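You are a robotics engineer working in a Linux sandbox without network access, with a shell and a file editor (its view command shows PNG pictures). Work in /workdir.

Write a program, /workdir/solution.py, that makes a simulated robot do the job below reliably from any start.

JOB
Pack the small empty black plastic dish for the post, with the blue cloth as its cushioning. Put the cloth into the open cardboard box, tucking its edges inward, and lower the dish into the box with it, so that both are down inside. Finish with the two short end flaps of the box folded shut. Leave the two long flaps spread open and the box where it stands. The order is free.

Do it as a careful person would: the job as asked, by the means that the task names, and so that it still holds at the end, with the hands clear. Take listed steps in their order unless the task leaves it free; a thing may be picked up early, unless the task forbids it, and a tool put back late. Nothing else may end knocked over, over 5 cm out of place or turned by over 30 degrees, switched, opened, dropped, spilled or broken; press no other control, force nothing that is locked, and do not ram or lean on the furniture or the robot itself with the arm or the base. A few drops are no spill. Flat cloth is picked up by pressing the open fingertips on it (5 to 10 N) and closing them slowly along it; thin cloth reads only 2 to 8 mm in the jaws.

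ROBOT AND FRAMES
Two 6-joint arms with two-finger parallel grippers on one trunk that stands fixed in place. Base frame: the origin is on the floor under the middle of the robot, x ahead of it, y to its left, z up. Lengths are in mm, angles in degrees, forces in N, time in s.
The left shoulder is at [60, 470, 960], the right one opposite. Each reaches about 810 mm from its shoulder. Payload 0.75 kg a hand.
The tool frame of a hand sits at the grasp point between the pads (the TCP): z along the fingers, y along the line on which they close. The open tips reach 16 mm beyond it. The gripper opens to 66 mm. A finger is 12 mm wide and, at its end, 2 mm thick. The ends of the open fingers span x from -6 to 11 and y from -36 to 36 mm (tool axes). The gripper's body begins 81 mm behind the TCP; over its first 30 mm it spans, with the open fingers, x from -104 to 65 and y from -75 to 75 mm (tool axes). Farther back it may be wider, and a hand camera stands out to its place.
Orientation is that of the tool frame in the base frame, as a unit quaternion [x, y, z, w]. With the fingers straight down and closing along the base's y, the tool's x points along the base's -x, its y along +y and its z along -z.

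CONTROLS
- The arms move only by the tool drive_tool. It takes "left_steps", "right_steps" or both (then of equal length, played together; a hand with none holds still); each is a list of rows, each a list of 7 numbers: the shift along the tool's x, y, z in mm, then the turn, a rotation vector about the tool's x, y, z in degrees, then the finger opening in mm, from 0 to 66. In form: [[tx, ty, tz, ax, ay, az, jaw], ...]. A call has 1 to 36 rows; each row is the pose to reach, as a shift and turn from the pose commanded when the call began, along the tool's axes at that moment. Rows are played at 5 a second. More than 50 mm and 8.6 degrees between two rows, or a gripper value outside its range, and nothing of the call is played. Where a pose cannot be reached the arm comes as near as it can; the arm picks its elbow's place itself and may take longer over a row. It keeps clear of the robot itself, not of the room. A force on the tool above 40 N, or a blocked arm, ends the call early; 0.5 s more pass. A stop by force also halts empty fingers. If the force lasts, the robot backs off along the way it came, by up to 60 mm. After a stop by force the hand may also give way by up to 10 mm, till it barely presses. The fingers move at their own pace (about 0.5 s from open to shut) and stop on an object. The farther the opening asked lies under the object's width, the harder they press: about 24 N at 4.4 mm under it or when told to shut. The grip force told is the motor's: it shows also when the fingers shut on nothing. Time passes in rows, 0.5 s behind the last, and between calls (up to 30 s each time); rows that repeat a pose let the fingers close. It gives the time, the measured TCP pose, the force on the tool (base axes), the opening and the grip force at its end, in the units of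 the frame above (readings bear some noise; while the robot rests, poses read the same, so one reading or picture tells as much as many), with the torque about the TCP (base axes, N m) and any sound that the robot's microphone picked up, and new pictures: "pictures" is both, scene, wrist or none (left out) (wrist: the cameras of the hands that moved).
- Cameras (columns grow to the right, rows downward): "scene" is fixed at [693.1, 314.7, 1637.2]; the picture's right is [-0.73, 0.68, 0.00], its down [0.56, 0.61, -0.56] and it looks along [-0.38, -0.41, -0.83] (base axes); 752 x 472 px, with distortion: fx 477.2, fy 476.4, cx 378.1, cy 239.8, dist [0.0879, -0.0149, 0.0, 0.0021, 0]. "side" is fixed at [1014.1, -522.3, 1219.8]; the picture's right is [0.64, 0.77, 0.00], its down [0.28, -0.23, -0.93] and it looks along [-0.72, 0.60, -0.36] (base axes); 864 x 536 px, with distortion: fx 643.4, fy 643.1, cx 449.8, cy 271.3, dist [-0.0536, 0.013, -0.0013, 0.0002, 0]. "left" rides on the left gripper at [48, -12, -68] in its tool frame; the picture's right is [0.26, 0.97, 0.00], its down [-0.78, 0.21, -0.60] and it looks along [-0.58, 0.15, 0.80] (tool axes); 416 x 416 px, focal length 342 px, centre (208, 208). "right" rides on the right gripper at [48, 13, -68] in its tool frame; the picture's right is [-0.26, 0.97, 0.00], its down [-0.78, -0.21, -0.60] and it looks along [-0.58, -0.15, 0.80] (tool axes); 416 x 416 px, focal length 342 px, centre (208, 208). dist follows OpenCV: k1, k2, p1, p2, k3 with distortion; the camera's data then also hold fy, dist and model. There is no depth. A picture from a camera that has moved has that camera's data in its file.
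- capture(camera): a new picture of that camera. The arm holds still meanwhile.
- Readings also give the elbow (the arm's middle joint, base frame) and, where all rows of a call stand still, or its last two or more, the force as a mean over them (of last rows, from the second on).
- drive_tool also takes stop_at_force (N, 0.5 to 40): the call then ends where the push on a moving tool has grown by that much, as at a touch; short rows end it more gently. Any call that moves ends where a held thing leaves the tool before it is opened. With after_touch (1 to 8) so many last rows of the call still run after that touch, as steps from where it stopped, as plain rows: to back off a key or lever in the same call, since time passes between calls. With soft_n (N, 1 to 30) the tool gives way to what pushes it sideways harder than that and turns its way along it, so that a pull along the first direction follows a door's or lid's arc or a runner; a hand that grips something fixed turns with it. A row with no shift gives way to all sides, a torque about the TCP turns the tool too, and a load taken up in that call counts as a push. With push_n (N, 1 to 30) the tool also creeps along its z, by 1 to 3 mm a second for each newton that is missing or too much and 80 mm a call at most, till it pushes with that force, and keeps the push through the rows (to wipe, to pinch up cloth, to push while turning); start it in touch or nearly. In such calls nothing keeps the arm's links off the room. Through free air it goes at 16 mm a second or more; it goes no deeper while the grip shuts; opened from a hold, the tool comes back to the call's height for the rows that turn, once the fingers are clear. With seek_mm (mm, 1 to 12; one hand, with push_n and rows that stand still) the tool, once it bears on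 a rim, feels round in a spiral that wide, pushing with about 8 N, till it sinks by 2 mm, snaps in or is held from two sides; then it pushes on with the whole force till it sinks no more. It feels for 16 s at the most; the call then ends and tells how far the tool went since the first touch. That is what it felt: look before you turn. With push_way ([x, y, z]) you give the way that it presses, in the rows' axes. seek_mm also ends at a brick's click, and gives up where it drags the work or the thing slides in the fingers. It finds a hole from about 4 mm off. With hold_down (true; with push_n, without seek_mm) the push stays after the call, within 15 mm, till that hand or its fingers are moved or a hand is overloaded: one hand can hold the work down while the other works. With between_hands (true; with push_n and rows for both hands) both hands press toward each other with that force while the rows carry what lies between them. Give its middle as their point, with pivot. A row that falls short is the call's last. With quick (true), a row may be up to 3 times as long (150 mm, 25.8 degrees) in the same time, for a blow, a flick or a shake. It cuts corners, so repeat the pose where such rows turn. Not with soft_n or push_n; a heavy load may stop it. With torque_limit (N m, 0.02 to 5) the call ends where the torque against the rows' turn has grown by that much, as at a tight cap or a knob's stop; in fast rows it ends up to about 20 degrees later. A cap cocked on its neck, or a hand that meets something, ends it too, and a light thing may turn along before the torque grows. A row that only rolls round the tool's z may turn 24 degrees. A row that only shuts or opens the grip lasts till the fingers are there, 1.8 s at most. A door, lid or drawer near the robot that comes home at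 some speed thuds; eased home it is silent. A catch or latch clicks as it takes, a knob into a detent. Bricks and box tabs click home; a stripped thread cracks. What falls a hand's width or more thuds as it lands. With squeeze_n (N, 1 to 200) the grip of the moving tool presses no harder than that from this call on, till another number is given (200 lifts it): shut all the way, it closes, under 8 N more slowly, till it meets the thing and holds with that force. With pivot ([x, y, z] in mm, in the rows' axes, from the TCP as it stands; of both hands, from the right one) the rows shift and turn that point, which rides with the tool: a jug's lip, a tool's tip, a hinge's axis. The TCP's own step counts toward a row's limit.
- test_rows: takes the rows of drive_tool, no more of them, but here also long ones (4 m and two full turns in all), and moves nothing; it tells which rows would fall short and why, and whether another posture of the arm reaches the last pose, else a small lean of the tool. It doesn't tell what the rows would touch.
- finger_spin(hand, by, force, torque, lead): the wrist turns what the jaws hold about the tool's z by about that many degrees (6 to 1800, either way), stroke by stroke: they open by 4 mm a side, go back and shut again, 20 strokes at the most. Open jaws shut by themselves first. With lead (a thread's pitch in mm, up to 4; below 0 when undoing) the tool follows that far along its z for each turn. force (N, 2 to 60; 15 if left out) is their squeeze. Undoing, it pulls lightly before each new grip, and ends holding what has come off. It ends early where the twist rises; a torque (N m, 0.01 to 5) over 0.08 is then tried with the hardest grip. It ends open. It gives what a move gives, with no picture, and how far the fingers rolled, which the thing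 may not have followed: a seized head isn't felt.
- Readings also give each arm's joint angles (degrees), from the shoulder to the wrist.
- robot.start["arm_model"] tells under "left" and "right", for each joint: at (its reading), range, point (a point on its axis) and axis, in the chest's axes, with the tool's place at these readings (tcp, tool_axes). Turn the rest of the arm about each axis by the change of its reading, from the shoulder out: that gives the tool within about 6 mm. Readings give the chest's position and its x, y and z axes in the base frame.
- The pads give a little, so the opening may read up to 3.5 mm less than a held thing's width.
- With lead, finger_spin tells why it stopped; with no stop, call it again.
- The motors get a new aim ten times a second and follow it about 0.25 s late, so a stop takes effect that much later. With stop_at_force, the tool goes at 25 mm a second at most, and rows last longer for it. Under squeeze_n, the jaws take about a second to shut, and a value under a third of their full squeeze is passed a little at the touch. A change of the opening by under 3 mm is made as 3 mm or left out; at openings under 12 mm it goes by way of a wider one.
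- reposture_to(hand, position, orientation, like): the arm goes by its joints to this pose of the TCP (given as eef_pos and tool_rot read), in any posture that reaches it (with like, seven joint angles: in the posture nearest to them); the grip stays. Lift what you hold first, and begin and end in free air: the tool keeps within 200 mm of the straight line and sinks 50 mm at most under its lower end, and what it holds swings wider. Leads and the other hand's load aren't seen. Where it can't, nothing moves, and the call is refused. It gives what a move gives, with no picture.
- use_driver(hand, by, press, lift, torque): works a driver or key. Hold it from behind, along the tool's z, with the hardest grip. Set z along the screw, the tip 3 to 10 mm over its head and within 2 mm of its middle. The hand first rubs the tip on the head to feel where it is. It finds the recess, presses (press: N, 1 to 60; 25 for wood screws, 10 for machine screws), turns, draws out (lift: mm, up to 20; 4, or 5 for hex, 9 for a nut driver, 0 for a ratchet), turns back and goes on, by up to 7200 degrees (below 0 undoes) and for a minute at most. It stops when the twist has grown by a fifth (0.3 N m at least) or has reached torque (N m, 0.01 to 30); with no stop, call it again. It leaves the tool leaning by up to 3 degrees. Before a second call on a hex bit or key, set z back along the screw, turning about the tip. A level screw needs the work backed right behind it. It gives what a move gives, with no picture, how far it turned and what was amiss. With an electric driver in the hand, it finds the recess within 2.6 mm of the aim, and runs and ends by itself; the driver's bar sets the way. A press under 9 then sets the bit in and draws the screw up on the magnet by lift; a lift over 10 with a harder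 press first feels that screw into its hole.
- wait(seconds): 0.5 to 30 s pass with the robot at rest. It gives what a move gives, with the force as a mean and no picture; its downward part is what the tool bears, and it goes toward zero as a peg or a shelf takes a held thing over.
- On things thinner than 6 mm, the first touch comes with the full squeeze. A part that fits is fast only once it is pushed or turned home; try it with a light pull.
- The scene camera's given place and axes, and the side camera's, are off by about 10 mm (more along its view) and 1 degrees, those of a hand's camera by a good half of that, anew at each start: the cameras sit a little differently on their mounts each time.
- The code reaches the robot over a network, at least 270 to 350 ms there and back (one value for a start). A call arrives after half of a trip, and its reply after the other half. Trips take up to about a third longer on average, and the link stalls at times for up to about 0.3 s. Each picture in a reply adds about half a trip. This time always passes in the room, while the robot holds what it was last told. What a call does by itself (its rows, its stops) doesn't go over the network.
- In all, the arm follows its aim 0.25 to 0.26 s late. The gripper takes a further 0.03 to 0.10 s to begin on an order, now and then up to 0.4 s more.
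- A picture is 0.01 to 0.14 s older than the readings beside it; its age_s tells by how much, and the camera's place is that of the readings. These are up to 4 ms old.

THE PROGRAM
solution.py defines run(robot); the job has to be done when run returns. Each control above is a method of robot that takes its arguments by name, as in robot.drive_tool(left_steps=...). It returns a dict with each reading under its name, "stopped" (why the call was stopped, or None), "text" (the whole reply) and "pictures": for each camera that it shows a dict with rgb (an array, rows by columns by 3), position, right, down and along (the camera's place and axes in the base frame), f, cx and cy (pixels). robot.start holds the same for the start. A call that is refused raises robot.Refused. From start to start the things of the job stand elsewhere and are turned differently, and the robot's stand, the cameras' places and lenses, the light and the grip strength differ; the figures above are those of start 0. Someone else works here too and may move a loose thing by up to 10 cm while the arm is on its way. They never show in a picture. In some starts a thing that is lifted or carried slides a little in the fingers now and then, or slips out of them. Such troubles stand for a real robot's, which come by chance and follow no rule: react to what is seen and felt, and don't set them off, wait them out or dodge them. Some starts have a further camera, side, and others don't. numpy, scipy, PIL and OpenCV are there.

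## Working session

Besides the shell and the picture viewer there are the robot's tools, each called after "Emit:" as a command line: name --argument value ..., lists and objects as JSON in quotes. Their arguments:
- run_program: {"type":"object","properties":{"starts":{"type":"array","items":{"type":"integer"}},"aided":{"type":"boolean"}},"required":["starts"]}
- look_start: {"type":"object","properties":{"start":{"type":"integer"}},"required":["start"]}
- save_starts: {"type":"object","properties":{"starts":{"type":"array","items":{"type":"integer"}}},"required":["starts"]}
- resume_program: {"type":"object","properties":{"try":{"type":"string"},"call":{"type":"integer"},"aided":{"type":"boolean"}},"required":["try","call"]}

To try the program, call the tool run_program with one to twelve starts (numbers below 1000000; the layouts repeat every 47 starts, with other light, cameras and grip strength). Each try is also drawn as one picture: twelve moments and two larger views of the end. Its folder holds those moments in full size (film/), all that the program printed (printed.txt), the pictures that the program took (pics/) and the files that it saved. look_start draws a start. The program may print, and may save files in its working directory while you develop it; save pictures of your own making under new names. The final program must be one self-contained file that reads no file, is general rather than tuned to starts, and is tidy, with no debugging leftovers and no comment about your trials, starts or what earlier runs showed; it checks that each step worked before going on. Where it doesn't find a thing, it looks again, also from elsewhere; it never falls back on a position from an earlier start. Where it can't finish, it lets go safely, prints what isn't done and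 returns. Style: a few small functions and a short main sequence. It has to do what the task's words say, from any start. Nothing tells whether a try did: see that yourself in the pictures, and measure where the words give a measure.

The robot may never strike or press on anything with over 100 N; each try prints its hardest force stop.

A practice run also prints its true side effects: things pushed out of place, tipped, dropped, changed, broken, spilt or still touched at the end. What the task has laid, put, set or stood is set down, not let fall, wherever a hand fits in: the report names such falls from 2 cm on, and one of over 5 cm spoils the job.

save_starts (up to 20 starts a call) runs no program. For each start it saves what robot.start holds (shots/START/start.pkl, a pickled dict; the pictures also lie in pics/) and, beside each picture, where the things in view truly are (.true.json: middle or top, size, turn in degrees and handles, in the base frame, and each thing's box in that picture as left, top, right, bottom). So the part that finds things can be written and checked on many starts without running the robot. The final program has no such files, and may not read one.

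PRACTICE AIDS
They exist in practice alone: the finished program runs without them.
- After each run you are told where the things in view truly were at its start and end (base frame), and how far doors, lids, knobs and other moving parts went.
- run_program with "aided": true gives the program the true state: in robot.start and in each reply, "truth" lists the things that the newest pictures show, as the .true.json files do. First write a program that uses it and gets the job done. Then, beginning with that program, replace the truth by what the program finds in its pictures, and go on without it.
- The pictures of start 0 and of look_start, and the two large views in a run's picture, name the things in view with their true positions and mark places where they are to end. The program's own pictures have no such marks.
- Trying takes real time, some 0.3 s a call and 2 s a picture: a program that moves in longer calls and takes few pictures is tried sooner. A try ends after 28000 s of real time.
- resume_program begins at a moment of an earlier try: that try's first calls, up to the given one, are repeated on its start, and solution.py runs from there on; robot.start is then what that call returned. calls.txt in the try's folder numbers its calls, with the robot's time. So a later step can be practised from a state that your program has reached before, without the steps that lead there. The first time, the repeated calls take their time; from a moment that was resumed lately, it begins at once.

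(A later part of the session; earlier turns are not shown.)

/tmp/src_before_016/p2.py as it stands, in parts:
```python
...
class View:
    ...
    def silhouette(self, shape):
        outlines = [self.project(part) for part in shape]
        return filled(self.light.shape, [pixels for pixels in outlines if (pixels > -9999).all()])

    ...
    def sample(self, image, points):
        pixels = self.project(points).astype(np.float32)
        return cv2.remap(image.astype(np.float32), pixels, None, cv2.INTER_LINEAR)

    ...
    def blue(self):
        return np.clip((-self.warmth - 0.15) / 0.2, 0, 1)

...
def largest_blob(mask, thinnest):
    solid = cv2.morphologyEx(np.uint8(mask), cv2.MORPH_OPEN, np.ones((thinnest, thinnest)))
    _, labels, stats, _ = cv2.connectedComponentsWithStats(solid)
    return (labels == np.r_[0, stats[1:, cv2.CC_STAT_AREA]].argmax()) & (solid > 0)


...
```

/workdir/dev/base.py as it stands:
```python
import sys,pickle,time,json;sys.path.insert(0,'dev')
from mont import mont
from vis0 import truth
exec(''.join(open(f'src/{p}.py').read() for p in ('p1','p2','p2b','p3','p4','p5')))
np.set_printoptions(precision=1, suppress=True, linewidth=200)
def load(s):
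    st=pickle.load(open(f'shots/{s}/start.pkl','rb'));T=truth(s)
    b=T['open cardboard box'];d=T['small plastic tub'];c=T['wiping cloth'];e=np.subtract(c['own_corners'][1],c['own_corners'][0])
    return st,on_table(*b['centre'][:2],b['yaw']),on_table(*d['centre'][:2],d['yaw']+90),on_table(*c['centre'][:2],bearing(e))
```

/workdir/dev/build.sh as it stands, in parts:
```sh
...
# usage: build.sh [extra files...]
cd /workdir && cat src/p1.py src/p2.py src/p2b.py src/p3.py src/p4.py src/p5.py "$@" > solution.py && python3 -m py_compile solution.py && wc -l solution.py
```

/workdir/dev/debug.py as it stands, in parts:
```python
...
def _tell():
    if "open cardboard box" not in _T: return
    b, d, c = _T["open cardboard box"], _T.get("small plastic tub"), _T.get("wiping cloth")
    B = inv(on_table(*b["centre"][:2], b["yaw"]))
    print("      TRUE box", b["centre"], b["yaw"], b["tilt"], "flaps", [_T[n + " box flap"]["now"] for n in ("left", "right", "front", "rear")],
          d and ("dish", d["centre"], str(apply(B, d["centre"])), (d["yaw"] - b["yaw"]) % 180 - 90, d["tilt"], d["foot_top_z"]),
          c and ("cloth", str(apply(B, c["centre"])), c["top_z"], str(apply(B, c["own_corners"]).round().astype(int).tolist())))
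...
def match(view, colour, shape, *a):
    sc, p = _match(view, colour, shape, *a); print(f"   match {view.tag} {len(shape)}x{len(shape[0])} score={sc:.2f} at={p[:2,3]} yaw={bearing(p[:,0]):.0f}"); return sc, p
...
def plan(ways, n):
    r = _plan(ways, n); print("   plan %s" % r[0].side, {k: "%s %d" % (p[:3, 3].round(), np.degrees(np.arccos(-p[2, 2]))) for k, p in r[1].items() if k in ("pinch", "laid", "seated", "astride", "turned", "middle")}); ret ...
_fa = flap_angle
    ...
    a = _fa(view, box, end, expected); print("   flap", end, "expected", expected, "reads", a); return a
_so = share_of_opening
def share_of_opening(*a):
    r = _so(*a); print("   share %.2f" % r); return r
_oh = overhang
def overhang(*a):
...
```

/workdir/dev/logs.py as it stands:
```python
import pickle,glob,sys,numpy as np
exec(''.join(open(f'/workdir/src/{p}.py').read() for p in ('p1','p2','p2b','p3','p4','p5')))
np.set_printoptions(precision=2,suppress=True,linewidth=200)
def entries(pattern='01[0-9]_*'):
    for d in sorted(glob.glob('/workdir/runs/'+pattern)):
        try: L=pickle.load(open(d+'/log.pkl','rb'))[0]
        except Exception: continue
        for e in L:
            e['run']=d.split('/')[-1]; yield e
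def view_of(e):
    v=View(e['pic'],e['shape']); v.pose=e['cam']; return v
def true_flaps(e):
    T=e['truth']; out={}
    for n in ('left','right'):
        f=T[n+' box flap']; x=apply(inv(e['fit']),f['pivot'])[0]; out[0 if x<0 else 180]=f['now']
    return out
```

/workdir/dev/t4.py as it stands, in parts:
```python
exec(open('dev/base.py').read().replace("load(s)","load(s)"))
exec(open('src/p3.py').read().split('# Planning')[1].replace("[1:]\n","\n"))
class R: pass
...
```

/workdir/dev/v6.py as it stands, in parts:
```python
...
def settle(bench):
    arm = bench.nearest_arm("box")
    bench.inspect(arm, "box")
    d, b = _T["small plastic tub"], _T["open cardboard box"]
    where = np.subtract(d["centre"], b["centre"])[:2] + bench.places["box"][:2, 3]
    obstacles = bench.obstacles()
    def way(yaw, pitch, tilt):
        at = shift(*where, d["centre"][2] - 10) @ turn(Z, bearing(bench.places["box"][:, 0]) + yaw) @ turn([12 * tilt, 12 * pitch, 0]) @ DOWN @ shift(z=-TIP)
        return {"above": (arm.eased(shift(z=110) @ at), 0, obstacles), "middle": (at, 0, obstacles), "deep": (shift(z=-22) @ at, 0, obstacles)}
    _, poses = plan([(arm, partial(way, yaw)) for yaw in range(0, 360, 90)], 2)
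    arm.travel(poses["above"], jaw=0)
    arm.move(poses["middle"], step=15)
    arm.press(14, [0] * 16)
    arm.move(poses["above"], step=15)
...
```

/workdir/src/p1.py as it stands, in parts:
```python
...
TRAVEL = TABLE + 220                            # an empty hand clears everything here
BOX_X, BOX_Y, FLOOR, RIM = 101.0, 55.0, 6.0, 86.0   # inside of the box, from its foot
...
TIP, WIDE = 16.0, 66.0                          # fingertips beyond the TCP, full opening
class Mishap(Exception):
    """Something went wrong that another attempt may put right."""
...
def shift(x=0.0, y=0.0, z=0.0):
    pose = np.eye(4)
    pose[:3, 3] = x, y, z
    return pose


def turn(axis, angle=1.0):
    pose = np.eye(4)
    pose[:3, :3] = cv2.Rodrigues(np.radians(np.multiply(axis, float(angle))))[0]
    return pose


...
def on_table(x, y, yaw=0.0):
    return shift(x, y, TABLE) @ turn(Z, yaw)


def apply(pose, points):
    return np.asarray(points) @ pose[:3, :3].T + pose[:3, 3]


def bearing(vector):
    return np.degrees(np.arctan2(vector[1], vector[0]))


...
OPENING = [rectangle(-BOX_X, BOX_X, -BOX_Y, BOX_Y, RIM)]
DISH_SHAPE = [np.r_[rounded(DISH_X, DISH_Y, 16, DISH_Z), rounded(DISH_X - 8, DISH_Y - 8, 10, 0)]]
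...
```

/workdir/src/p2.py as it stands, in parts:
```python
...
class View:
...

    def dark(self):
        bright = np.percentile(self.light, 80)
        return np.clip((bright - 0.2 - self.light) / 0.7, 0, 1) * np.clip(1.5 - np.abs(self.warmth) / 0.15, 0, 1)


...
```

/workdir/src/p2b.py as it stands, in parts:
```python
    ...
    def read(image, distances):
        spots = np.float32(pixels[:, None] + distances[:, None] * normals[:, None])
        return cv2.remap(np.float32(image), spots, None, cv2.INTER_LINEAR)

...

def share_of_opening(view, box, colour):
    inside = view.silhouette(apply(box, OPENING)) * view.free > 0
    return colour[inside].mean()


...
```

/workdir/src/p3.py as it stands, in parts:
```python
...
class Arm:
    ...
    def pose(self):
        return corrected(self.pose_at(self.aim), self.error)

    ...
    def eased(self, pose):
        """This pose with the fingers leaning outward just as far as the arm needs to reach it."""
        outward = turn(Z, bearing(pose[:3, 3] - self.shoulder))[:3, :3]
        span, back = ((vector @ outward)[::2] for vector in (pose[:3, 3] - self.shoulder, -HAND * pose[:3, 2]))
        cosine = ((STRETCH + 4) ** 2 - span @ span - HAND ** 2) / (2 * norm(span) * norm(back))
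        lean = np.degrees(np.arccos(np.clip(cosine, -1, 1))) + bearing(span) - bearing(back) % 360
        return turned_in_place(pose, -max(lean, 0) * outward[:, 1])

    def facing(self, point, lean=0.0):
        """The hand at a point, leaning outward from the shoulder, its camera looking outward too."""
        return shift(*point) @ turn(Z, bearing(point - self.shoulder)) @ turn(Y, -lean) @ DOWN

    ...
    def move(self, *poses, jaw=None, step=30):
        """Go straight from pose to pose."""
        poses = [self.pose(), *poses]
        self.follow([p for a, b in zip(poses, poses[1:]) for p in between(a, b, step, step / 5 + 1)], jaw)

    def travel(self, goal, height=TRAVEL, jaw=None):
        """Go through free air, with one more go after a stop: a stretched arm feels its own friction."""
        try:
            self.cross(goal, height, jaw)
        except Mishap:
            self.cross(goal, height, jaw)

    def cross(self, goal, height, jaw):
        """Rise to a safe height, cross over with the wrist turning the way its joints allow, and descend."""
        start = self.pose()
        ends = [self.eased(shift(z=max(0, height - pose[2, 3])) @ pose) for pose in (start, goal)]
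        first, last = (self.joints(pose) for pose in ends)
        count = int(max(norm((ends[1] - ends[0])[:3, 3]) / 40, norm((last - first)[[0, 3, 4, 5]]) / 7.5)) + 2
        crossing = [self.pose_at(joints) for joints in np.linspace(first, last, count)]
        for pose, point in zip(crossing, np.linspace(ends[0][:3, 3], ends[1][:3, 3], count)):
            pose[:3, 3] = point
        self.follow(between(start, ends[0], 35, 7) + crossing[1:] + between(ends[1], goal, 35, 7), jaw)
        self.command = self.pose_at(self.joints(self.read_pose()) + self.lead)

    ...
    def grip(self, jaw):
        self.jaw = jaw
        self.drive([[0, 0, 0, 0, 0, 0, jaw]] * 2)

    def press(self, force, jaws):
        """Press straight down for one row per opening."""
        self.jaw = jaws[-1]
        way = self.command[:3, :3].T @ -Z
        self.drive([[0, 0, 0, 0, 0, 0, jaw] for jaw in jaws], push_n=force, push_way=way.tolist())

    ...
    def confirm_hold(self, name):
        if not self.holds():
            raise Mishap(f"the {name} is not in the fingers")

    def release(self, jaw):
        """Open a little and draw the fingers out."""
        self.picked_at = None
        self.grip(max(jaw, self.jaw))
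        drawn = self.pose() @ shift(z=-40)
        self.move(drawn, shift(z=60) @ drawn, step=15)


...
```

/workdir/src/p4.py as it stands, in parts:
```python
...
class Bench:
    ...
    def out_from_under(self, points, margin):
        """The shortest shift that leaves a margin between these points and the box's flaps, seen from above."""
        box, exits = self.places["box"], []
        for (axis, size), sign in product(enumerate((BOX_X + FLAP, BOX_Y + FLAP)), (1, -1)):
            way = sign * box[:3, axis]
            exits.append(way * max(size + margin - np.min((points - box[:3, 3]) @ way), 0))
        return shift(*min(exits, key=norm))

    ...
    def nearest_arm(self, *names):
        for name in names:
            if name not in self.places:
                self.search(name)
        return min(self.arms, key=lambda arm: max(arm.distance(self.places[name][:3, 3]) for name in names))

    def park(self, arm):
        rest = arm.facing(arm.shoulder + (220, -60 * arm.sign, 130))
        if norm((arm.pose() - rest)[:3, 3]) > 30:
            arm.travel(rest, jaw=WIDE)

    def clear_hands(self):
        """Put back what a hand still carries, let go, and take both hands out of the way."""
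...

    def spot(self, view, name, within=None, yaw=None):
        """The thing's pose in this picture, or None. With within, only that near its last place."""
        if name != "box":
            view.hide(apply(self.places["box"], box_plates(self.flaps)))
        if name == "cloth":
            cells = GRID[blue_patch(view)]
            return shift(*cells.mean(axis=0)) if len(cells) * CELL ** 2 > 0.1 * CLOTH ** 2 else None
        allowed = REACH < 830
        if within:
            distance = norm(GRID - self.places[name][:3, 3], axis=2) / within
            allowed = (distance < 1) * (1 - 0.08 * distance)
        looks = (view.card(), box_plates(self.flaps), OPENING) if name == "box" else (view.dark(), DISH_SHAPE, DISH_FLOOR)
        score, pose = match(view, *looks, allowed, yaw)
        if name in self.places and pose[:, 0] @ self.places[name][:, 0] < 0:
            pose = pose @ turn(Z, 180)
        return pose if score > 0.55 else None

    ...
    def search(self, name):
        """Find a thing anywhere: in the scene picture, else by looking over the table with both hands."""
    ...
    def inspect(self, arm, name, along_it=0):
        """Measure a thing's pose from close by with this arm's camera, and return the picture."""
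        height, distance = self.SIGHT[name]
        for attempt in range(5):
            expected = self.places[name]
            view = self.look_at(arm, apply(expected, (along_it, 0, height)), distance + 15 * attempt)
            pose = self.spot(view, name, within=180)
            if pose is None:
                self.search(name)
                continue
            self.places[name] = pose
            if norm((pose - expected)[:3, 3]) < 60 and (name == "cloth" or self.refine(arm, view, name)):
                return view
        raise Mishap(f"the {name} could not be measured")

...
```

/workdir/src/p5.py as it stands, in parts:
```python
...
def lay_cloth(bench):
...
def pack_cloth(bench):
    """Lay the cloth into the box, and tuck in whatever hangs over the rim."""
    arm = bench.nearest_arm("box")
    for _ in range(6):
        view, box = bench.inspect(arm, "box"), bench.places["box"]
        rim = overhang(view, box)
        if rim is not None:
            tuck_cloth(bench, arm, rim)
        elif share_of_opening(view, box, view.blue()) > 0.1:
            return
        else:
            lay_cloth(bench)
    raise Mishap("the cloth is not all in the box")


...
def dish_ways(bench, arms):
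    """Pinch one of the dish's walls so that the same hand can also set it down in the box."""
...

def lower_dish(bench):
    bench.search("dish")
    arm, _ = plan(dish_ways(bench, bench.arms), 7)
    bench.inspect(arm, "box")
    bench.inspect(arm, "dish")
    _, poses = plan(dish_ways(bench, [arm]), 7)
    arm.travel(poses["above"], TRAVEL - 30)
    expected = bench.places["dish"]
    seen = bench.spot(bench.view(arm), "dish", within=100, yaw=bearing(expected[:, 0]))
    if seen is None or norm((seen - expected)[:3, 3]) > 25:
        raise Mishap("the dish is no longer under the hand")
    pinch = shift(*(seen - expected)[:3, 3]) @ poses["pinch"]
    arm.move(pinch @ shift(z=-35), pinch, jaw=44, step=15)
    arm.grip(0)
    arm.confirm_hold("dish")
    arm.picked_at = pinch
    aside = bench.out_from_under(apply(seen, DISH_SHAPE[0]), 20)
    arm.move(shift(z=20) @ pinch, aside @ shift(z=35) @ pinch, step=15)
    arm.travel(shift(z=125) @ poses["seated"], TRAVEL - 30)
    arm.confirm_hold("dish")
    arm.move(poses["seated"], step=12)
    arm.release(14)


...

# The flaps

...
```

View /workdir/dev/beds.png

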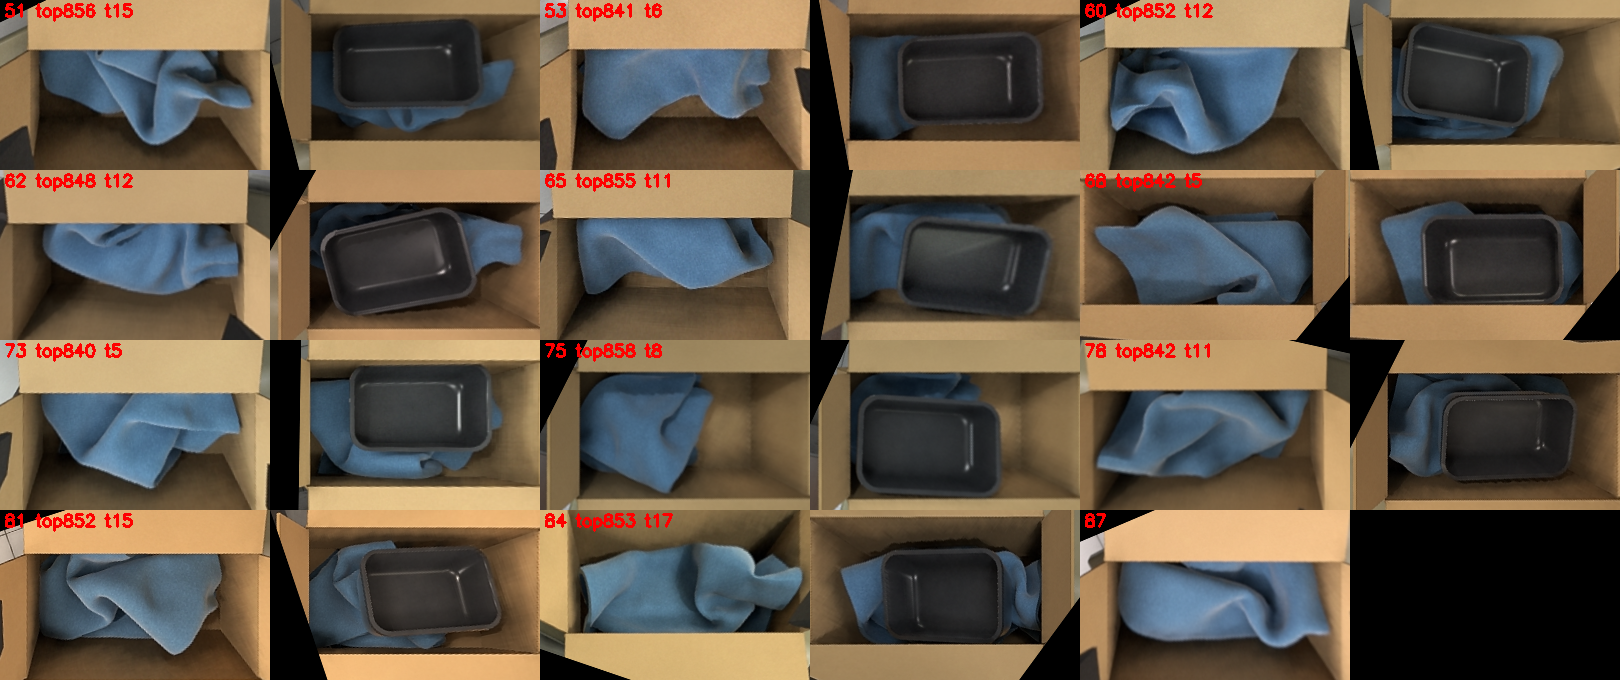

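View /workdir/runs/021_start60/film.png

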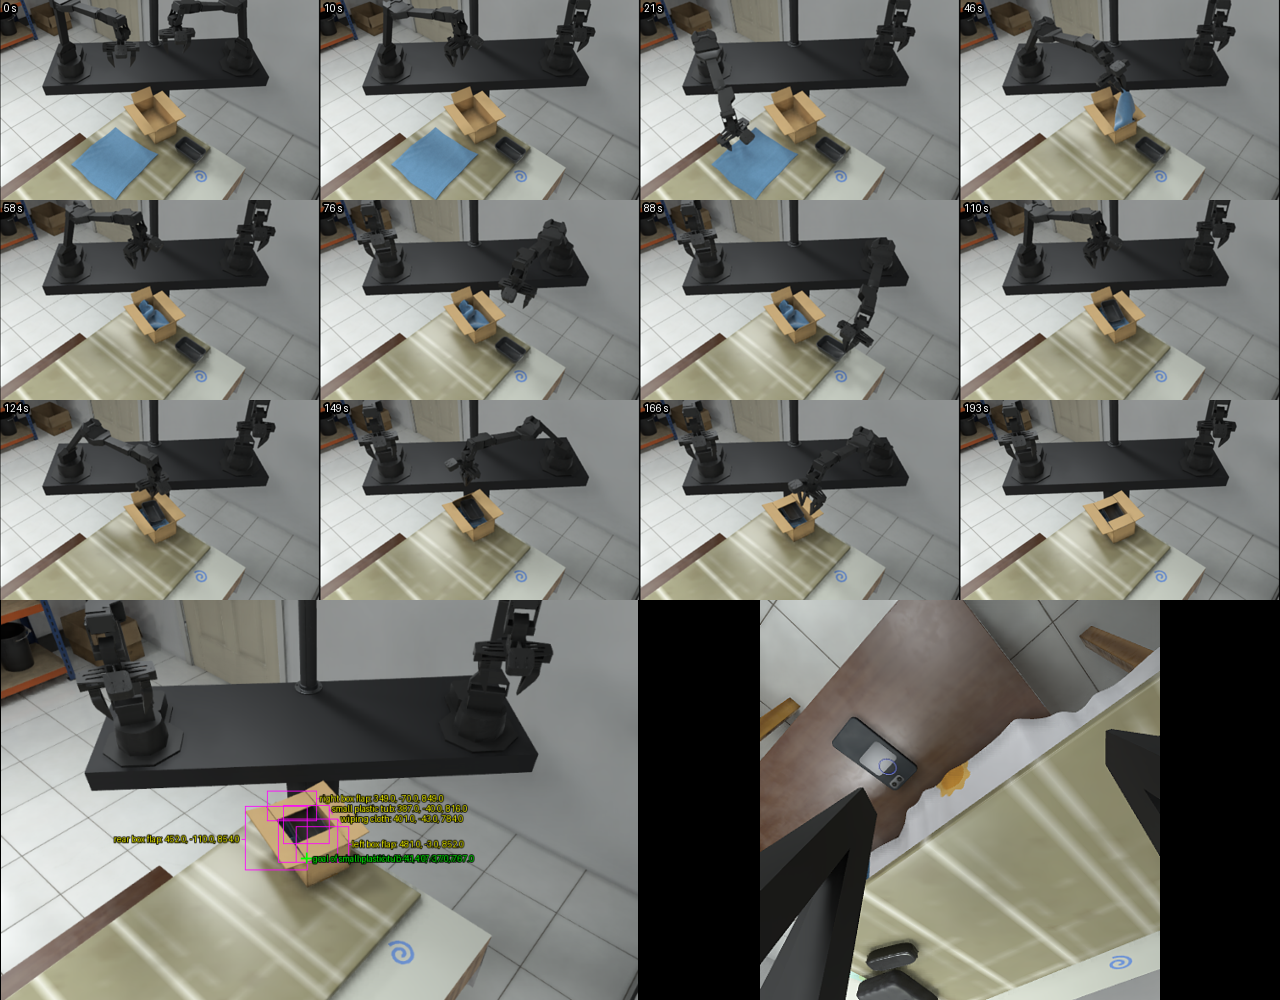

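```bash
cd /workdir; grep -v '^\s*$' runs/021_start60/printed.txt | sed -n '/match 027/,/#44/p' | cut -c1-330; cat runs/021_start60/calls.txt | sed -n '40,56p' | cut -c1-200; cat dev/t15.py
```

```text
   match 027_scene 1x40 score=0.79 at=[564. 123.] yaw=43
   plan left {'pinch': '[540. 149. 794.] 9', 'seated': '[397. -10. 822.] 6'}
#28 r cross<travel t=69/339 at=[ 280. -410. 1098.] err=[ 3.4  0.5 -2.7] F=[10.  3.  6.] jaw=66.1/0.0 
#29 l cross<travel t=72/343 at=[ 327.   49. 1065.] err=[0.8 2.8 2.3] F=[-12.  20. -11.] jaw=66.1/0.1 
   match 030_left 9x4 score=0.73 at=[410.3 -25.4] yaw=26
   fit 030_left at=[406.4 -27.9] yaw=25.3 error=[-12.8  -1.4   0.1] share=0.95
      TRUE box [417.0, -32.0, 804.0] -152.0 0 flaps [-30.1, -30.1, -80.0, -80.0] ('dish', [595.0, 116.0, 780.0], '[-226.6  -47.1   19. ]', 15.0, 0, [761.0, 799.0]) ('cloth', '[19.3  2.2 33. ]', 853.0, '[[-32, -22, 10], [96, -3, 9], [96, -32, 20], [-26, 53, 9]]')
#31 l cross<travel t=76/349 at=[499. 146. 975.] err=[-0.2 -3.1 -0.1] F=[-16.  12.  -5.] jaw=66.1/0.1 
   match 032_left 1x40 score=0.78 at=[582. 114.] yaw=43
   fit 032_left at=[588.9 113.4] yaw=40.6 error=[-10.9  -1.4  -0.2] share=0.91
      TRUE box [417.0, -32.0, 804.0] -152.0 0 flaps [-30.1, -30.1, -80.0, -80.0] ('dish', [595.0, 116.0, 780.0], '[-226.6  -47.1   19. ]', 15.0, 0, [761.0, 799.0]) ('cloth', '[19.3  2.2 33. ]', 853.0, '[[-32, -22, 10], [96, -3, 9], [96, -32, 20], [-26, 53, 9]]')
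   plan left {'pinch': '[633. 151. 794.] 24', 'seated': '[451. -10. 829.] 18'}
#33 l cross<travel t=83/359 at=[620. 170. 855.] err=[-2.1  3.6 -3.4] F=[ 4. -2.  6.] jaw=66.1/0.0 
   match 034_left 1x40 score=0.71 at=[576.1 129.5] yaw=41
#35 l move<lower_dish t=85/362 at=[620. 167. 805.] err=[ 0.3 -0.6  1.9] F=[-19.  10.   3.] jaw=43.7/0.0 
#36 l grip<lower_dish t=86/363 at=[620. 167. 805.] err=[ 2.4 -1.9  3.2] F=[-14.   7.   4.] jaw=2.2/32.6 
#37 l move<lower_dish t=88/366 at=[638. 176. 840.] err=[ 1.4 -1.3  1.7] F=[-27.  12.  -1.] jaw=1.7/33.2 
#38 l cross<travel t=92/371 at=[451. -10. 965.] err=[ 2.3 -1.7  1.4] F=[-14.  18.  -6.] jaw=1.7/33.0 
#39 l move<lower_dish t=95/387 at=[451. -10. 840.] err=[-2.4 -0.   4.7] F=[ 3. -3.  9.] jaw=2.2/32.9 
#40 l grip<release t=96/396 at=[451. -10. 840.] err=[-3.5  0.8 -1.8] F=[ 1. -1.  4.] jaw=14.3/0.1 
      TRUE box [417.0, -32.0, 804.0] -152.0 0 flaps [-30.1, -30.1, -80.0, -80.0] ('dish', [387.0, -42.0, 818.0], '[31.2 -5.3 57. ]', -7.0, 12, [785.0, 852.0]) ('cloth', '[17.5  0.9 24. ]', 810.0, '[[-32, -22, 10], [95, -4, 9], [97, -30, 18], [-26, 53, 9]]')
#42 l move<release t=99/400 at=[444.   1. 938.] err=[ 0.8 -1.4  3.4] F=[ 0. -1. -8.] jaw=14.3/0.0 
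      TRUE box [417.0, -32.0, 804.0] -152.0 0 flaps [-30.1, -30.1, -80.0, -80.0] ('dish', [387.0, -42.0, 818.0], '[31.2 -5.3 57. ]', -7.0, 12, [785.0, 852.0]) ('cloth', '[17.5  0.9 24. ]', 810.0, '[[-32, -22, 10], [95, -4, 9], [97, -30, 18], [-26, 53, 9]]')
#44 l cross<travel t=103/405 at=[ 280.  410. 1101.] err=[-3.2 -1.9  2.9] F=[10. -4.  5.] jaw=66.1/0.0 
40 96.0 s drive_tool
41 96.3 s capture
42 98.9 s drive_tool
43 99.2 s capture
44 103.4 s drive_tool
45 106.4 s drive_tool
46 106.8 s capture
47 109.6 s drive_tool
48 109.9 s capture
49 113.7 s drive_tool
50 116.1 s drive_tool
51 116.4 s capture
52 120.6 s drive_tool
53 120.9 s capture
54 123.9 s drive_tool
55 124.2 s capture
56 128.2 s drive_tool
exec(open('dev/base.py').read())
def plan2(ways, freedoms):
    def faults(numbers, arm, way):
        stations = way(*numbers).values()
        cramped = [12 - room(*station) for station in stations]
        strained = np.concatenate([arm.strain(pose) for pose, _, _ in stations])
        return np.r_[numbers, np.maximum(cramped, 0) / 3, strained / 3]
    results = []
    for arm, way in sorted(ways, key=lambda option: norm(faults(np.zeros(freedoms), *option)))[:12]:
        fit = least_squares(faults, np.zeros(freedoms), args=(arm, way), ftol=0.01, max_nfev=25)
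        results.append((fit.cost, arm, way, fit.x))
    return min(results, key=lambda result: result[0])
class R: pass
for s in range(int(sys.argv[1]),int(sys.argv[2])):
    st,B,D,C=load(s);r=R();r.start=st;b=Bench(r);b.places=dict(box=B,dish=D,cloth=C)
    c,arm,way,x=plan2(dish_ways(b,b.arms),7); S=way(*x)
    if c>1: print(s,'%.1f'%c,arm.side[0],way.args[1:],x.round(1),'room',[int(room(*v)) for v in S.values()],'lean',[int(np.degrees(np.arccos(-S[k][0][2,2]))) for k in('pinch','seated')],'dist box %d dish %d'%(arm.distance(B[:3,3]),arm.distance(D[:3,3])),'other %d %d'%tuple(next(a for a in b.arms if a is not arm).distance(P[:3,3]) for P in(B,D)))
```

```bash
cd /workdir/dev; cat > t17.py <<'EOF'
from logs import *
import itertools
rows=[]
for run,es in itertools.groupby(entries('0[12][0-9]_*'),lambda e:e['run']):
    if run[:3]<'014': continue
    for e in es:
        if not(e.get('box') and 'fit' in e): continue
        T=e['truth']; b=T['open cardboard box']; d=T['small plastic tub']
        if norm(np.subtract(d['centre'],b['centre'])[:2])>80: continue
        if max(true_flaps(e).values())>0: continue
        B=on_table(*b['centre'][:2],b['yaw'])
        if B[:,0]@e['fit'][:,0]<0: B=B@turn(Z,180)
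        t=apply(inv(B),d['centre'])
        v=view_of(e); out=[]
        for dz in (10,20,30):
            g=np.stack(np.broadcast_arrays(np.arange(-110,111,2.)[None,:],np.arange(-60,61,2.)[:,None],RIM-dz),-1)
            inside=v.silhouette(apply(e['fit'],OPENING))*v.free
            m=v.sample((np.abs(v.warmth)<0.18)*inside,apply(e['fit'],g))>0.5
            m=largest_blob(m,5)
            p=g[m]; out+= [p[:,0].mean(),(np.percentile(p[:,0],3)+np.percentile(p[:,0],97))/2]
        rows.append([t[0],t[1],d['foot_top_z'][1],*out]); print(run,np.round(rows[-1]).astype(int))
        break
R=np.array(rows); E=R[:,3:]-R[:,:1]; print(E.mean(0),E.std(0),np.abs(E).max(0), R[:,0].std(), R[:,1].std())
EOF
python3 t17.py
```

```text
014_start0 [  3  -1 864   3   2   7   6  12  11]
014_start10 [ 20   2 839  18  18  24  24  30  30]
014_start13 [-25  -8 858 -28 -29 -24 -25 -20 -21]
014_start15 [ -8   9 858 -10 -11  -6  -7  -2  -2]
014_start16 [  1   5 841   0  -1   5   4  10  10]
014_start19 [ -4  -8 861  -7  -8  -2  -3   3   1]
014_start2 [-20  -7 854 -18 -15 -23 -19 -28 -24]
014_start26 [-10  -9 842 -11 -11 -16 -16 -21 -20]
014_start3 [ 10  16 851   9  11   8  11   8  11]
014_start5 [  9   5 857   6   6   2   2  -3  -2]
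014_start7 [-30   3 837 -36 -36 -32 -33 -29 -29]
014_start9 [ 10   6 861  12  11  18  17  23  21]
015_start0 [ 25  10 846  28  28  33  34  39  39]
015_start10 [ 26   2 844  18  18  25  26  30  30]
015_start13 [-16 -12 865 -17 -18 -12 -13  -8  -9]
015_start16 [ 19  10 851  17  17  22  23  28  29]
015_start2 [-18 -13 834 -13 -13 -18 -19 -23 -23]
015_start21 [ -6  12 844  -8  -8  -4  -4  -1   0]
015_start26 [ -2 -11 847   0   1  -4  -4  -9  -9]
015_start4 [-23  10 853 -24 -24 -21 -20 -17 -16]
015_start43 [  8  10 844   7   6  12  12  17  16]
015_start5 [  7   1 853   7   8   3   3  -1  -1]
015_start7 [  2  -4 836  -2  -2   3   2   8   8]
015_start9 [ -5   9 843 -10 -10  -5  -6  -1  -1]
019_start15 [-10  14 848 -11 -11  -6  -6  -2  -2]
020_start16 [  0  13 857  -5  -7  -1  -2   4   2]
021_start51 [-12  12 856 -11 -12  -7  -8  -2  -3]
021_start53 [ 12   2 841  10  10  15  14  20  20]
021_start60 [-31   5 852 -32 -32 -28 -28 -24 -24]
021_start62 [-17  -1 848 -19 -19 -15 -15 -11 -12]
021_start65 [ 10  -5 855  13  13  18  18  23  23]
021_start68 [ 16 -12 842  17  17  15  14  11  10]
021_start73 [  3  16 840   2   1   6   6  11  11]
021_start75 [-32 -11 858 -29 -28 -26 -25 -22 -22]
021_start78 [ 12  -3 842   9   9  13  13  17  18]
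021_start81 [ 11  -1 852   9  11  14  15  19  19]
021_start84 [  9  -5 853  11  12   7   7   3   3]
[-1.03 -1.08  1.47  1.46  3.93  4.  ] [2.71 3.04 3.65 3.6  6.99 6.63] [ 8.32  8.09  8.3   8.61 13.53 13.61] 15.635539253062781 8.695050521071257
```

```bash
cd /workdir; cat > dev/t18.py <<'EOF'
import re,glob,numpy as np
for d in sorted(glob.glob('runs/0[12][0-9]_*')):
    L=[l for l in open(d+'/printed.txt').read().split('\n') if l.strip()]
    fit=None
    for i,l in enumerate(L):
        m=re.match(r"   fit \S+ at=\[\s*([-\d.]+)\s+([-\d.]+)\s*\]",l)
        if m: fit=np.array([float(v) for v in m.groups()])
        m=re.match(r"   match (\S+) 1x40 score=([-\d.]+) at=\[\s*([-\d.]+)\s+([-\d.]+)\s*\]",l)
        if m and 'seated' in L[i-2] and 'scene' not in l:
            p=np.array([float(v) for v in m.groups()[2:]]); o=np.linalg.norm(p-fit)
            if float(m.group(2))<0.66 or o>13: print(d[5:],m.group(1),m.group(2),(p-fit).round(),round(o), L[i+1][:60] if 'Trouble' in L[i+1] else '')
EOF
python3 dev/t18.py; grep -E 'match|fit ' runs/021_start87/printed.txt | tail -22
```

```text
013_start1 034_left 0.56 [-0.  1.] 1 
013_start12 034_left 0.54 [-51.  25.] 57 Trouble: the dish is no longer under the hand
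013_start12 048_left 0.60 [-1.  5.] 5 
013_start14 033_left 0.58 [4. 3.] 5 
013_start3 035_left 0.58 [ 4. -6.] 8 
013_start38 034_left 0.65 [-6.  3.] 7 
014_start13 045_left 0.73 [-5. 12.] 13 
014_start15 045_left 0.37 [19. 23.] 30 Trouble: the dish is no longer under the hand
014_start15 060_left 0.64 [ 6. -4.] 7 
014_start16 045_left 0.62 [-2.  4.] 5 
014_start19 062_left 0.65 [-8.  5.] 9 
014_start3 045_left 0.32 [-27.  -3.] 27 Trouble: the dish is no longer under the hand
014_start5 045_left 0.63 [-11.   0.] 11 
015_start0 036_left 0.68 [ 38. -50.] 62 Trouble: the dish is no longer under the hand
015_start13 032_left 0.73 [-7. 12.] 14 
015_start2 032_left 0.46 [  6. -48.] 48 Trouble: the dish is no longer under the hand
015_start2 047_left 0.71 [-13.  -7.] 14 
015_start2 067_left 0.72 [-12.  -6.] 13 
015_start21 033_left 0.16 [-60.  80.] 100 Trouble: the dish is no longer under the hand
015_start21 048_left 0.59 [ 1. -1.] 1 
015_start4 033_left 0.64 [-3.  0.] 3 
015_start7 040_left 0.37 [ 34. -32.] 47 Trouble: the dish is no longer under the hand
020_start16 013_left 0.61 [-7. -2.] 8 
021_start53 035_left 0.69 [-15.  -5.] 16 
021_start60 034_left 0.71 [-13.  16.] 21 
021_start65 034_left 0.44 [ 46. -16.] 49 Trouble: the dish is no longer under the hand
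021_start65 049_left 0.65 [4. 0.] 4 
021_start68 034_right 0.65 [-0.  9.] 9 
021_start75 028_right 0.70 [-15. -44.] 46 Trouble: the dish is no longer under the hand
021_start75 042_right 0.76 [-1. 15.] 15 
021_start87 035_left 0.50 [-5.  2.] 6 Trouble: the dish is no longer under the hand
021_start87 050_left 0.50 [-7.  1.] 7 Trouble: the dish is no longer under the hand
021_start87 065_left 0.51 [-6.  4.] 7 Trouble: the dish is no longer under the hand
021_start87 080_left 0.50 [-6.  4.] 7 Trouble: the dish is no longer under the hand
   match 043_scene 1x40 score=0.85 at=[515.9  78. ] yaw=103
   match 046_left 9x4 score=0.78 at=[ 335.9 -123. ] yaw=20
   fit 046_left at=[ 336.6 -120.4] yaw=18.4 error=[ 0.2  2.3 -3.5] share=0.97
   match 048_left 1x40 score=0.83 at=[525.  75.] yaw=106
   fit 048_left at=[528.8  74.3] yaw=106.0 error=[ 1.7  2.2 -3.6] share=0.95
   match 050_left 1x40 score=0.50 at=[522.1  75.1] yaw=106
   match 057_right 9x4 score=0.83 at=[ 343.6 -129.6] yaw=14
   fit 057_right at=[ 344.1 -129.4] yaw=14.0 error=[-0.   4.6  3.3] share=0.87
   match 058_scene 1x40 score=0.85 at=[515.9  78. ] yaw=103
   match 061_left 9x4 score=0.78 at=[ 336.5 -120.7] yaw=17
   fit 061_left at=[ 336.9 -120.4] yaw=18.4 error=[-0.1  2.3 -3.5] share=0.97
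   match 063_left 1x40 score=0.83 at=[525.  75.] yaw=106
   fit 063_left at=[528.5  74.3] yaw=105.9 error=[ 1.4  2.2 -3.7] share=0.95
   match 065_left 1x40 score=0.51 at=[522.1  78. ] yaw=106
   match 072_right 9x4 score=0.83 at=[ 343.5 -129.7] yaw=14
   fit 072_right at=[ 344.9 -129.3] yaw=13.9 error=[0.2 4.6 3.2] share=0.89
   match 073_scene 1x40 score=0.85 at=[515.9  78. ] yaw=103
   match 076_left 9x4 score=0.78 at=[ 336.6 -120.6] yaw=17
   fit 076_left at=[ 337.1 -120.3] yaw=18.4 error=[-0.1  2.4 -3.5] share=0.96
   match 078_left 1x40 score=0.83 at=[525.  75.] yaw=106
   fit 078_left at=[528.5  74.1] yaw=105.9 error=[ 1.2  2.2 -3.7] share=0.94
   match 080_left 1x40 score=0.50 at=[522.1  78. ] yaw=106
```

```bash
cd /workdir; cp -r src src_bak_021; python3 - <<'EOF'
import re
def sub(path, old, new):
    s=open(path).read(); assert s.count(old)==1,(path,old,s.count(old)); open(path,'w').write(s.replace(old,new))

sub('src/p1.py','''def bearing(vector):''','''def apart(first, second):
    return norm((first - second)[:3, 3])


def bearing(vector):''')

sub('src/p2b.py','''def share_of_opening(view, box, colour):
    inside = view.silhouette(apply(box, OPENING)) * view.free > 0
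    return colour[inside].mean()
''','''def found_in_box(view, box, colour, least):
    """Where along the box a patch of this colour has its middle, or None if it fills less than the least share."""
    x, y = np.meshgrid(np.arange(-110, 111, 2), np.arange(-60, 61, 2))
    points = apply(box, np.dstack(np.broadcast_arrays(x, y, RIM - 10)))
    opening = view.sample(view.silhouette(apply(box, OPENING)) * view.free, points) > 0.5
    patch = largest_blob(opening & (view.sample(colour, points) > 0.5), 5)
    return x[patch].mean() if patch.sum() > least * opening.sum() else None
''')

sub('src/p2.py','''    def dark(self):''','''    def neutral(self):
        return np.abs(self.warmth) < 0.18

    def dark(self):''')

sub('src/p4.py','''    def spot(self, view, name, within=None, yaw=None):''','''    def spot(self, view, name, within=None, yaw=None, least=0.55):''')
sub('src/p4.py','''score > 0.55 else None''','''score > least else None''')
sub('src/p4.py','''norm((arm.pose() - rest)[:3, 3]) > 30''','''apart(arm.pose(), rest) > 30''')
sub('src/p4.py','''norm((pose - expected)[:3, 3]) < 60''','''apart(pose, expected) < 60''')
sub('src/p3.py','''norm((ends[1] - ends[0])[:3, 3]) / 40''','''apart(*ends) / 40''')

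sub('src/p5.py','''        elif share_of_opening(view, box, view.blue()) > 0.1:
            return
        else:
            lay_cloth(bench)
''','''        elif found_in_box(view, box, view.blue(), 0.1) is None:
            lay_cloth(bench)
        else:
            return
''')
s=open('src/p5.py').read()
a=s.index('def lower_dish(bench):'); b=s.index('# The flaps')
s=s[:a]+'''def hover_over_dish(bench):
    """Bring a hand over the dish, which may be moved meanwhile. Returns the arm, its pinch and its seat."""
    before = None
    for _ in range(4):
        bench.search("dish")
        arm, _ = plan(dish_ways(bench, bench.arms), 7)
        bench.inspect(arm, "box")
        bench.inspect(arm, "dish")
        _, poses = plan(dish_ways(bench, [arm]), 7)
        arm.travel(poses["above"], TRAVEL - 30)
        expected = bench.places["dish"]
        seen = bench.spot(bench.view(arm), "dish", within=100, yaw=bearing(expected[:, 0]), least=0.4)
        if seen is not None and apart(seen, expected) < 25:
            bench.places["dish"] = seen
            return arm, shift(*(seen - expected)[:3, 3]) @ poses["pinch"], poses["seated"]
        if before is not None and apart(before, expected) < 10:
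            return arm, poses["pinch"], poses["seated"]
        before = expected
        bench.clear_hands()
    raise Mishap("the dish does not stay in its place")


def lower_dish(bench):
    arm, pinch, seated = hover_over_dish(bench)
    arm.move(pinch @ shift(z=-35), pinch, jaw=44, step=15)
    arm.grip(0)
    arm.confirm_hold("dish")
    arm.picked_at = pinch
    aside = bench.out_from_under(apply(bench.places["dish"], DISH_SHAPE[0]), 20)
    arm.move(shift(z=20) @ pinch, aside @ shift(z=35) @ pinch, step=15)
    arm.travel(shift(z=125) @ seated, TRAVEL - 30)
    arm.confirm_hold("dish")
    arm.move(seated, step=12)
    arm.release(14)


def bedding_ways(bench, arm, offset):
    """Nudge the dish to the middle by its end wall, where both flaps will cover it, and press it into the cloth."""
    box, obstacles, side = bench.places["box"], bench.obstacles(), -np.sign(offset)
    path = {"above": (offset + 32 * side, 70), "inside": (offset + 32 * side, -28), "nudged": (47 * side, -28),
            "eased": (35 * side, -12), "middle": (0, -12), "pressed": (0, -48), "clear": (0, 70)}

    def way(yaw, skew, pitch, tilt):
        hand = turn([12 * tilt, 12 * pitch, 0]) @ turn(Z, yaw + 30 * skew) @ arm.facing(box[:3, 3]) @ shift(z=-TIP)
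        hand[:3, 3] = -TIP * hand[:3, 2]
        return {name: (arm.eased(shift(*apply(box, (x, 0, RIM + z))) @ hand), 0, obstacles) for name, (x, z) in path.items()}

    return [(arm, partial(way, yaw)) for yaw in (0,)]


def bed_dish(bench, arm, offset):
    _, poses = plan(bedding_ways(bench, arm, offset), 3)
    arm.travel(poses["above"], TRAVEL - 30, jaw=0)
    arm.move(poses["inside"], poses["nudged"], poses["eased"], poses["middle"], step=10)
    arm.press(14, [0] * 16)
    arm.move(poses["clear"], step=15)


def dish_offset(bench, arm):
    """How far along the box the dish lies from the middle, or None if it is not in there."""
    view = bench.inspect(arm, "box")
    return found_in_box(view, bench.places["box"], view.neutral(), 0.15)


def pack_dish(bench):
    arm = bench.nearest_arm("box")
    if dish_offset(bench, arm) is None:
        lower_dish(bench)
    for tolerance in (-1, 12, np.inf):
        offset = dish_offset(bench, arm)
        if offset is None:
            raise Mishap("the dish is not in the box")
        if abs(offset) < tolerance:
            return
        bed_dish(bench, arm, offset)


'''+s[b:]
open('src/p5.py','w').write(s)

s=open('dev/debug.py').read()
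a=s.index('_so = share_of_opening'); b=s.index('_oh = overhang')
s=s[:a]+'''_so = found_in_box
def found_in_box(*a):
    r = _so(*a); print("   in box", a[3], r); return r
'''+s[b:]
s=s.replace('"turned", "middle")','"turned", "middle", "nudged")')
open('dev/debug.py','w').write(s)
EOF
cat > dev/v7.py <<'EOF'

_SNAP = ("bed_dish",)
def _variant(n):
    print("start", n)
EOF
cat > dev/t19.py <<'EOF'
from logs import *
import itertools
C=[];D=[]
for e in entries('0[12][0-9]_*'):
    if e['run'][:3]<'014' or not(e.get('box') and 'fit' in e): continue
    T=e['truth']; b=T['open cardboard box']; d=T['small plastic tub']; c=T['wiping cloth']
    if max(true_flaps(e).values())>0: continue
    din=norm(np.subtract(d['centre'],b['centre'])[:2])<80; cin=norm(np.subtract(c['centre'],b['centre'])[:2])<80
    v=view_of(e)
    def share(col):
        for l in np.arange(0.9,-0.01,-0.03):
            if found_in_box(v,e['fit'],col,max(l,0)) is not None: return round(l,2)
        return 0
    D.append((din,share(v.neutral()),e['run'],e['tag']))
    if not din: C.append((cin,share(v.blue()),e['run'],e['tag']))
for name,L in(('dish',D),('cloth',C)):
    print(name,'in',sorted(l[1:] for l in L if l[0])[:5],'\n  out',sorted(l[1:] for l in L if not l[0])[-5:])
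EOF
cd dev; python3 t19.py; cat base.py
```

```text
dish in [(np.float64(0.24), '014_start2', '059_right'), (np.float64(0.27), '015_start10', '047_right'), (np.float64(0.33), '014_start3', '070_right'), (np.float64(0.33), '015_start16', '045_right'), (np.float64(0.36), '015_start2', '079_right')] 
  out [(0, '021_start87', '046_left'), (0, '021_start87', '057_right'), (0, '021_start87', '061_left'), (0, '021_start87', '072_right'), (0, '021_start87', '076_left')]
cloth in [(np.float64(0.06), '018_start1', '022_right'), (np.float64(0.09), '018_start12', '023_left'), (np.float64(0.24), '017_start17', '028_right'), (np.float64(0.27), '014_start15', '041_left'), (np.float64(0.3), '014_start15', '056_left')] 
  out [(np.float64(0.09), '018_start17', '023_right'), (np.float64(0.12), '017_start15', '023_right'), (np.float64(0.12), '017_start17', '023_right'), (np.float64(0.15), '018_start15', '023_right'), (np.float64(0.18), '018_start13', '048_right')]
import sys,pickle,time,json;sys.path.insert(0,'dev')
from mont import mont
from vis0 import truth
exec(''.join(open(f'src/{p}.py').read() for p in ('p1','p2','p2b','p3','p4','p5')))
np.set_printoptions(precision=1, suppress=True, linewidth=200)
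def load(s):
    st=pickle.load(open(f'shots/{s}/start.pkl','rb'));T=truth(s)
    b=T['open cardboard box'];d=T['small plastic tub'];c=T['wiping cloth'];e=np.subtract(c['own_corners'][1],c['own_corners'][0])
    return st,on_table(*b['centre'][:2],b['yaw']),on_table(*d['centre'][:2],d['yaw']+90),on_table(*c['centre'][:2],bearing(e))
```

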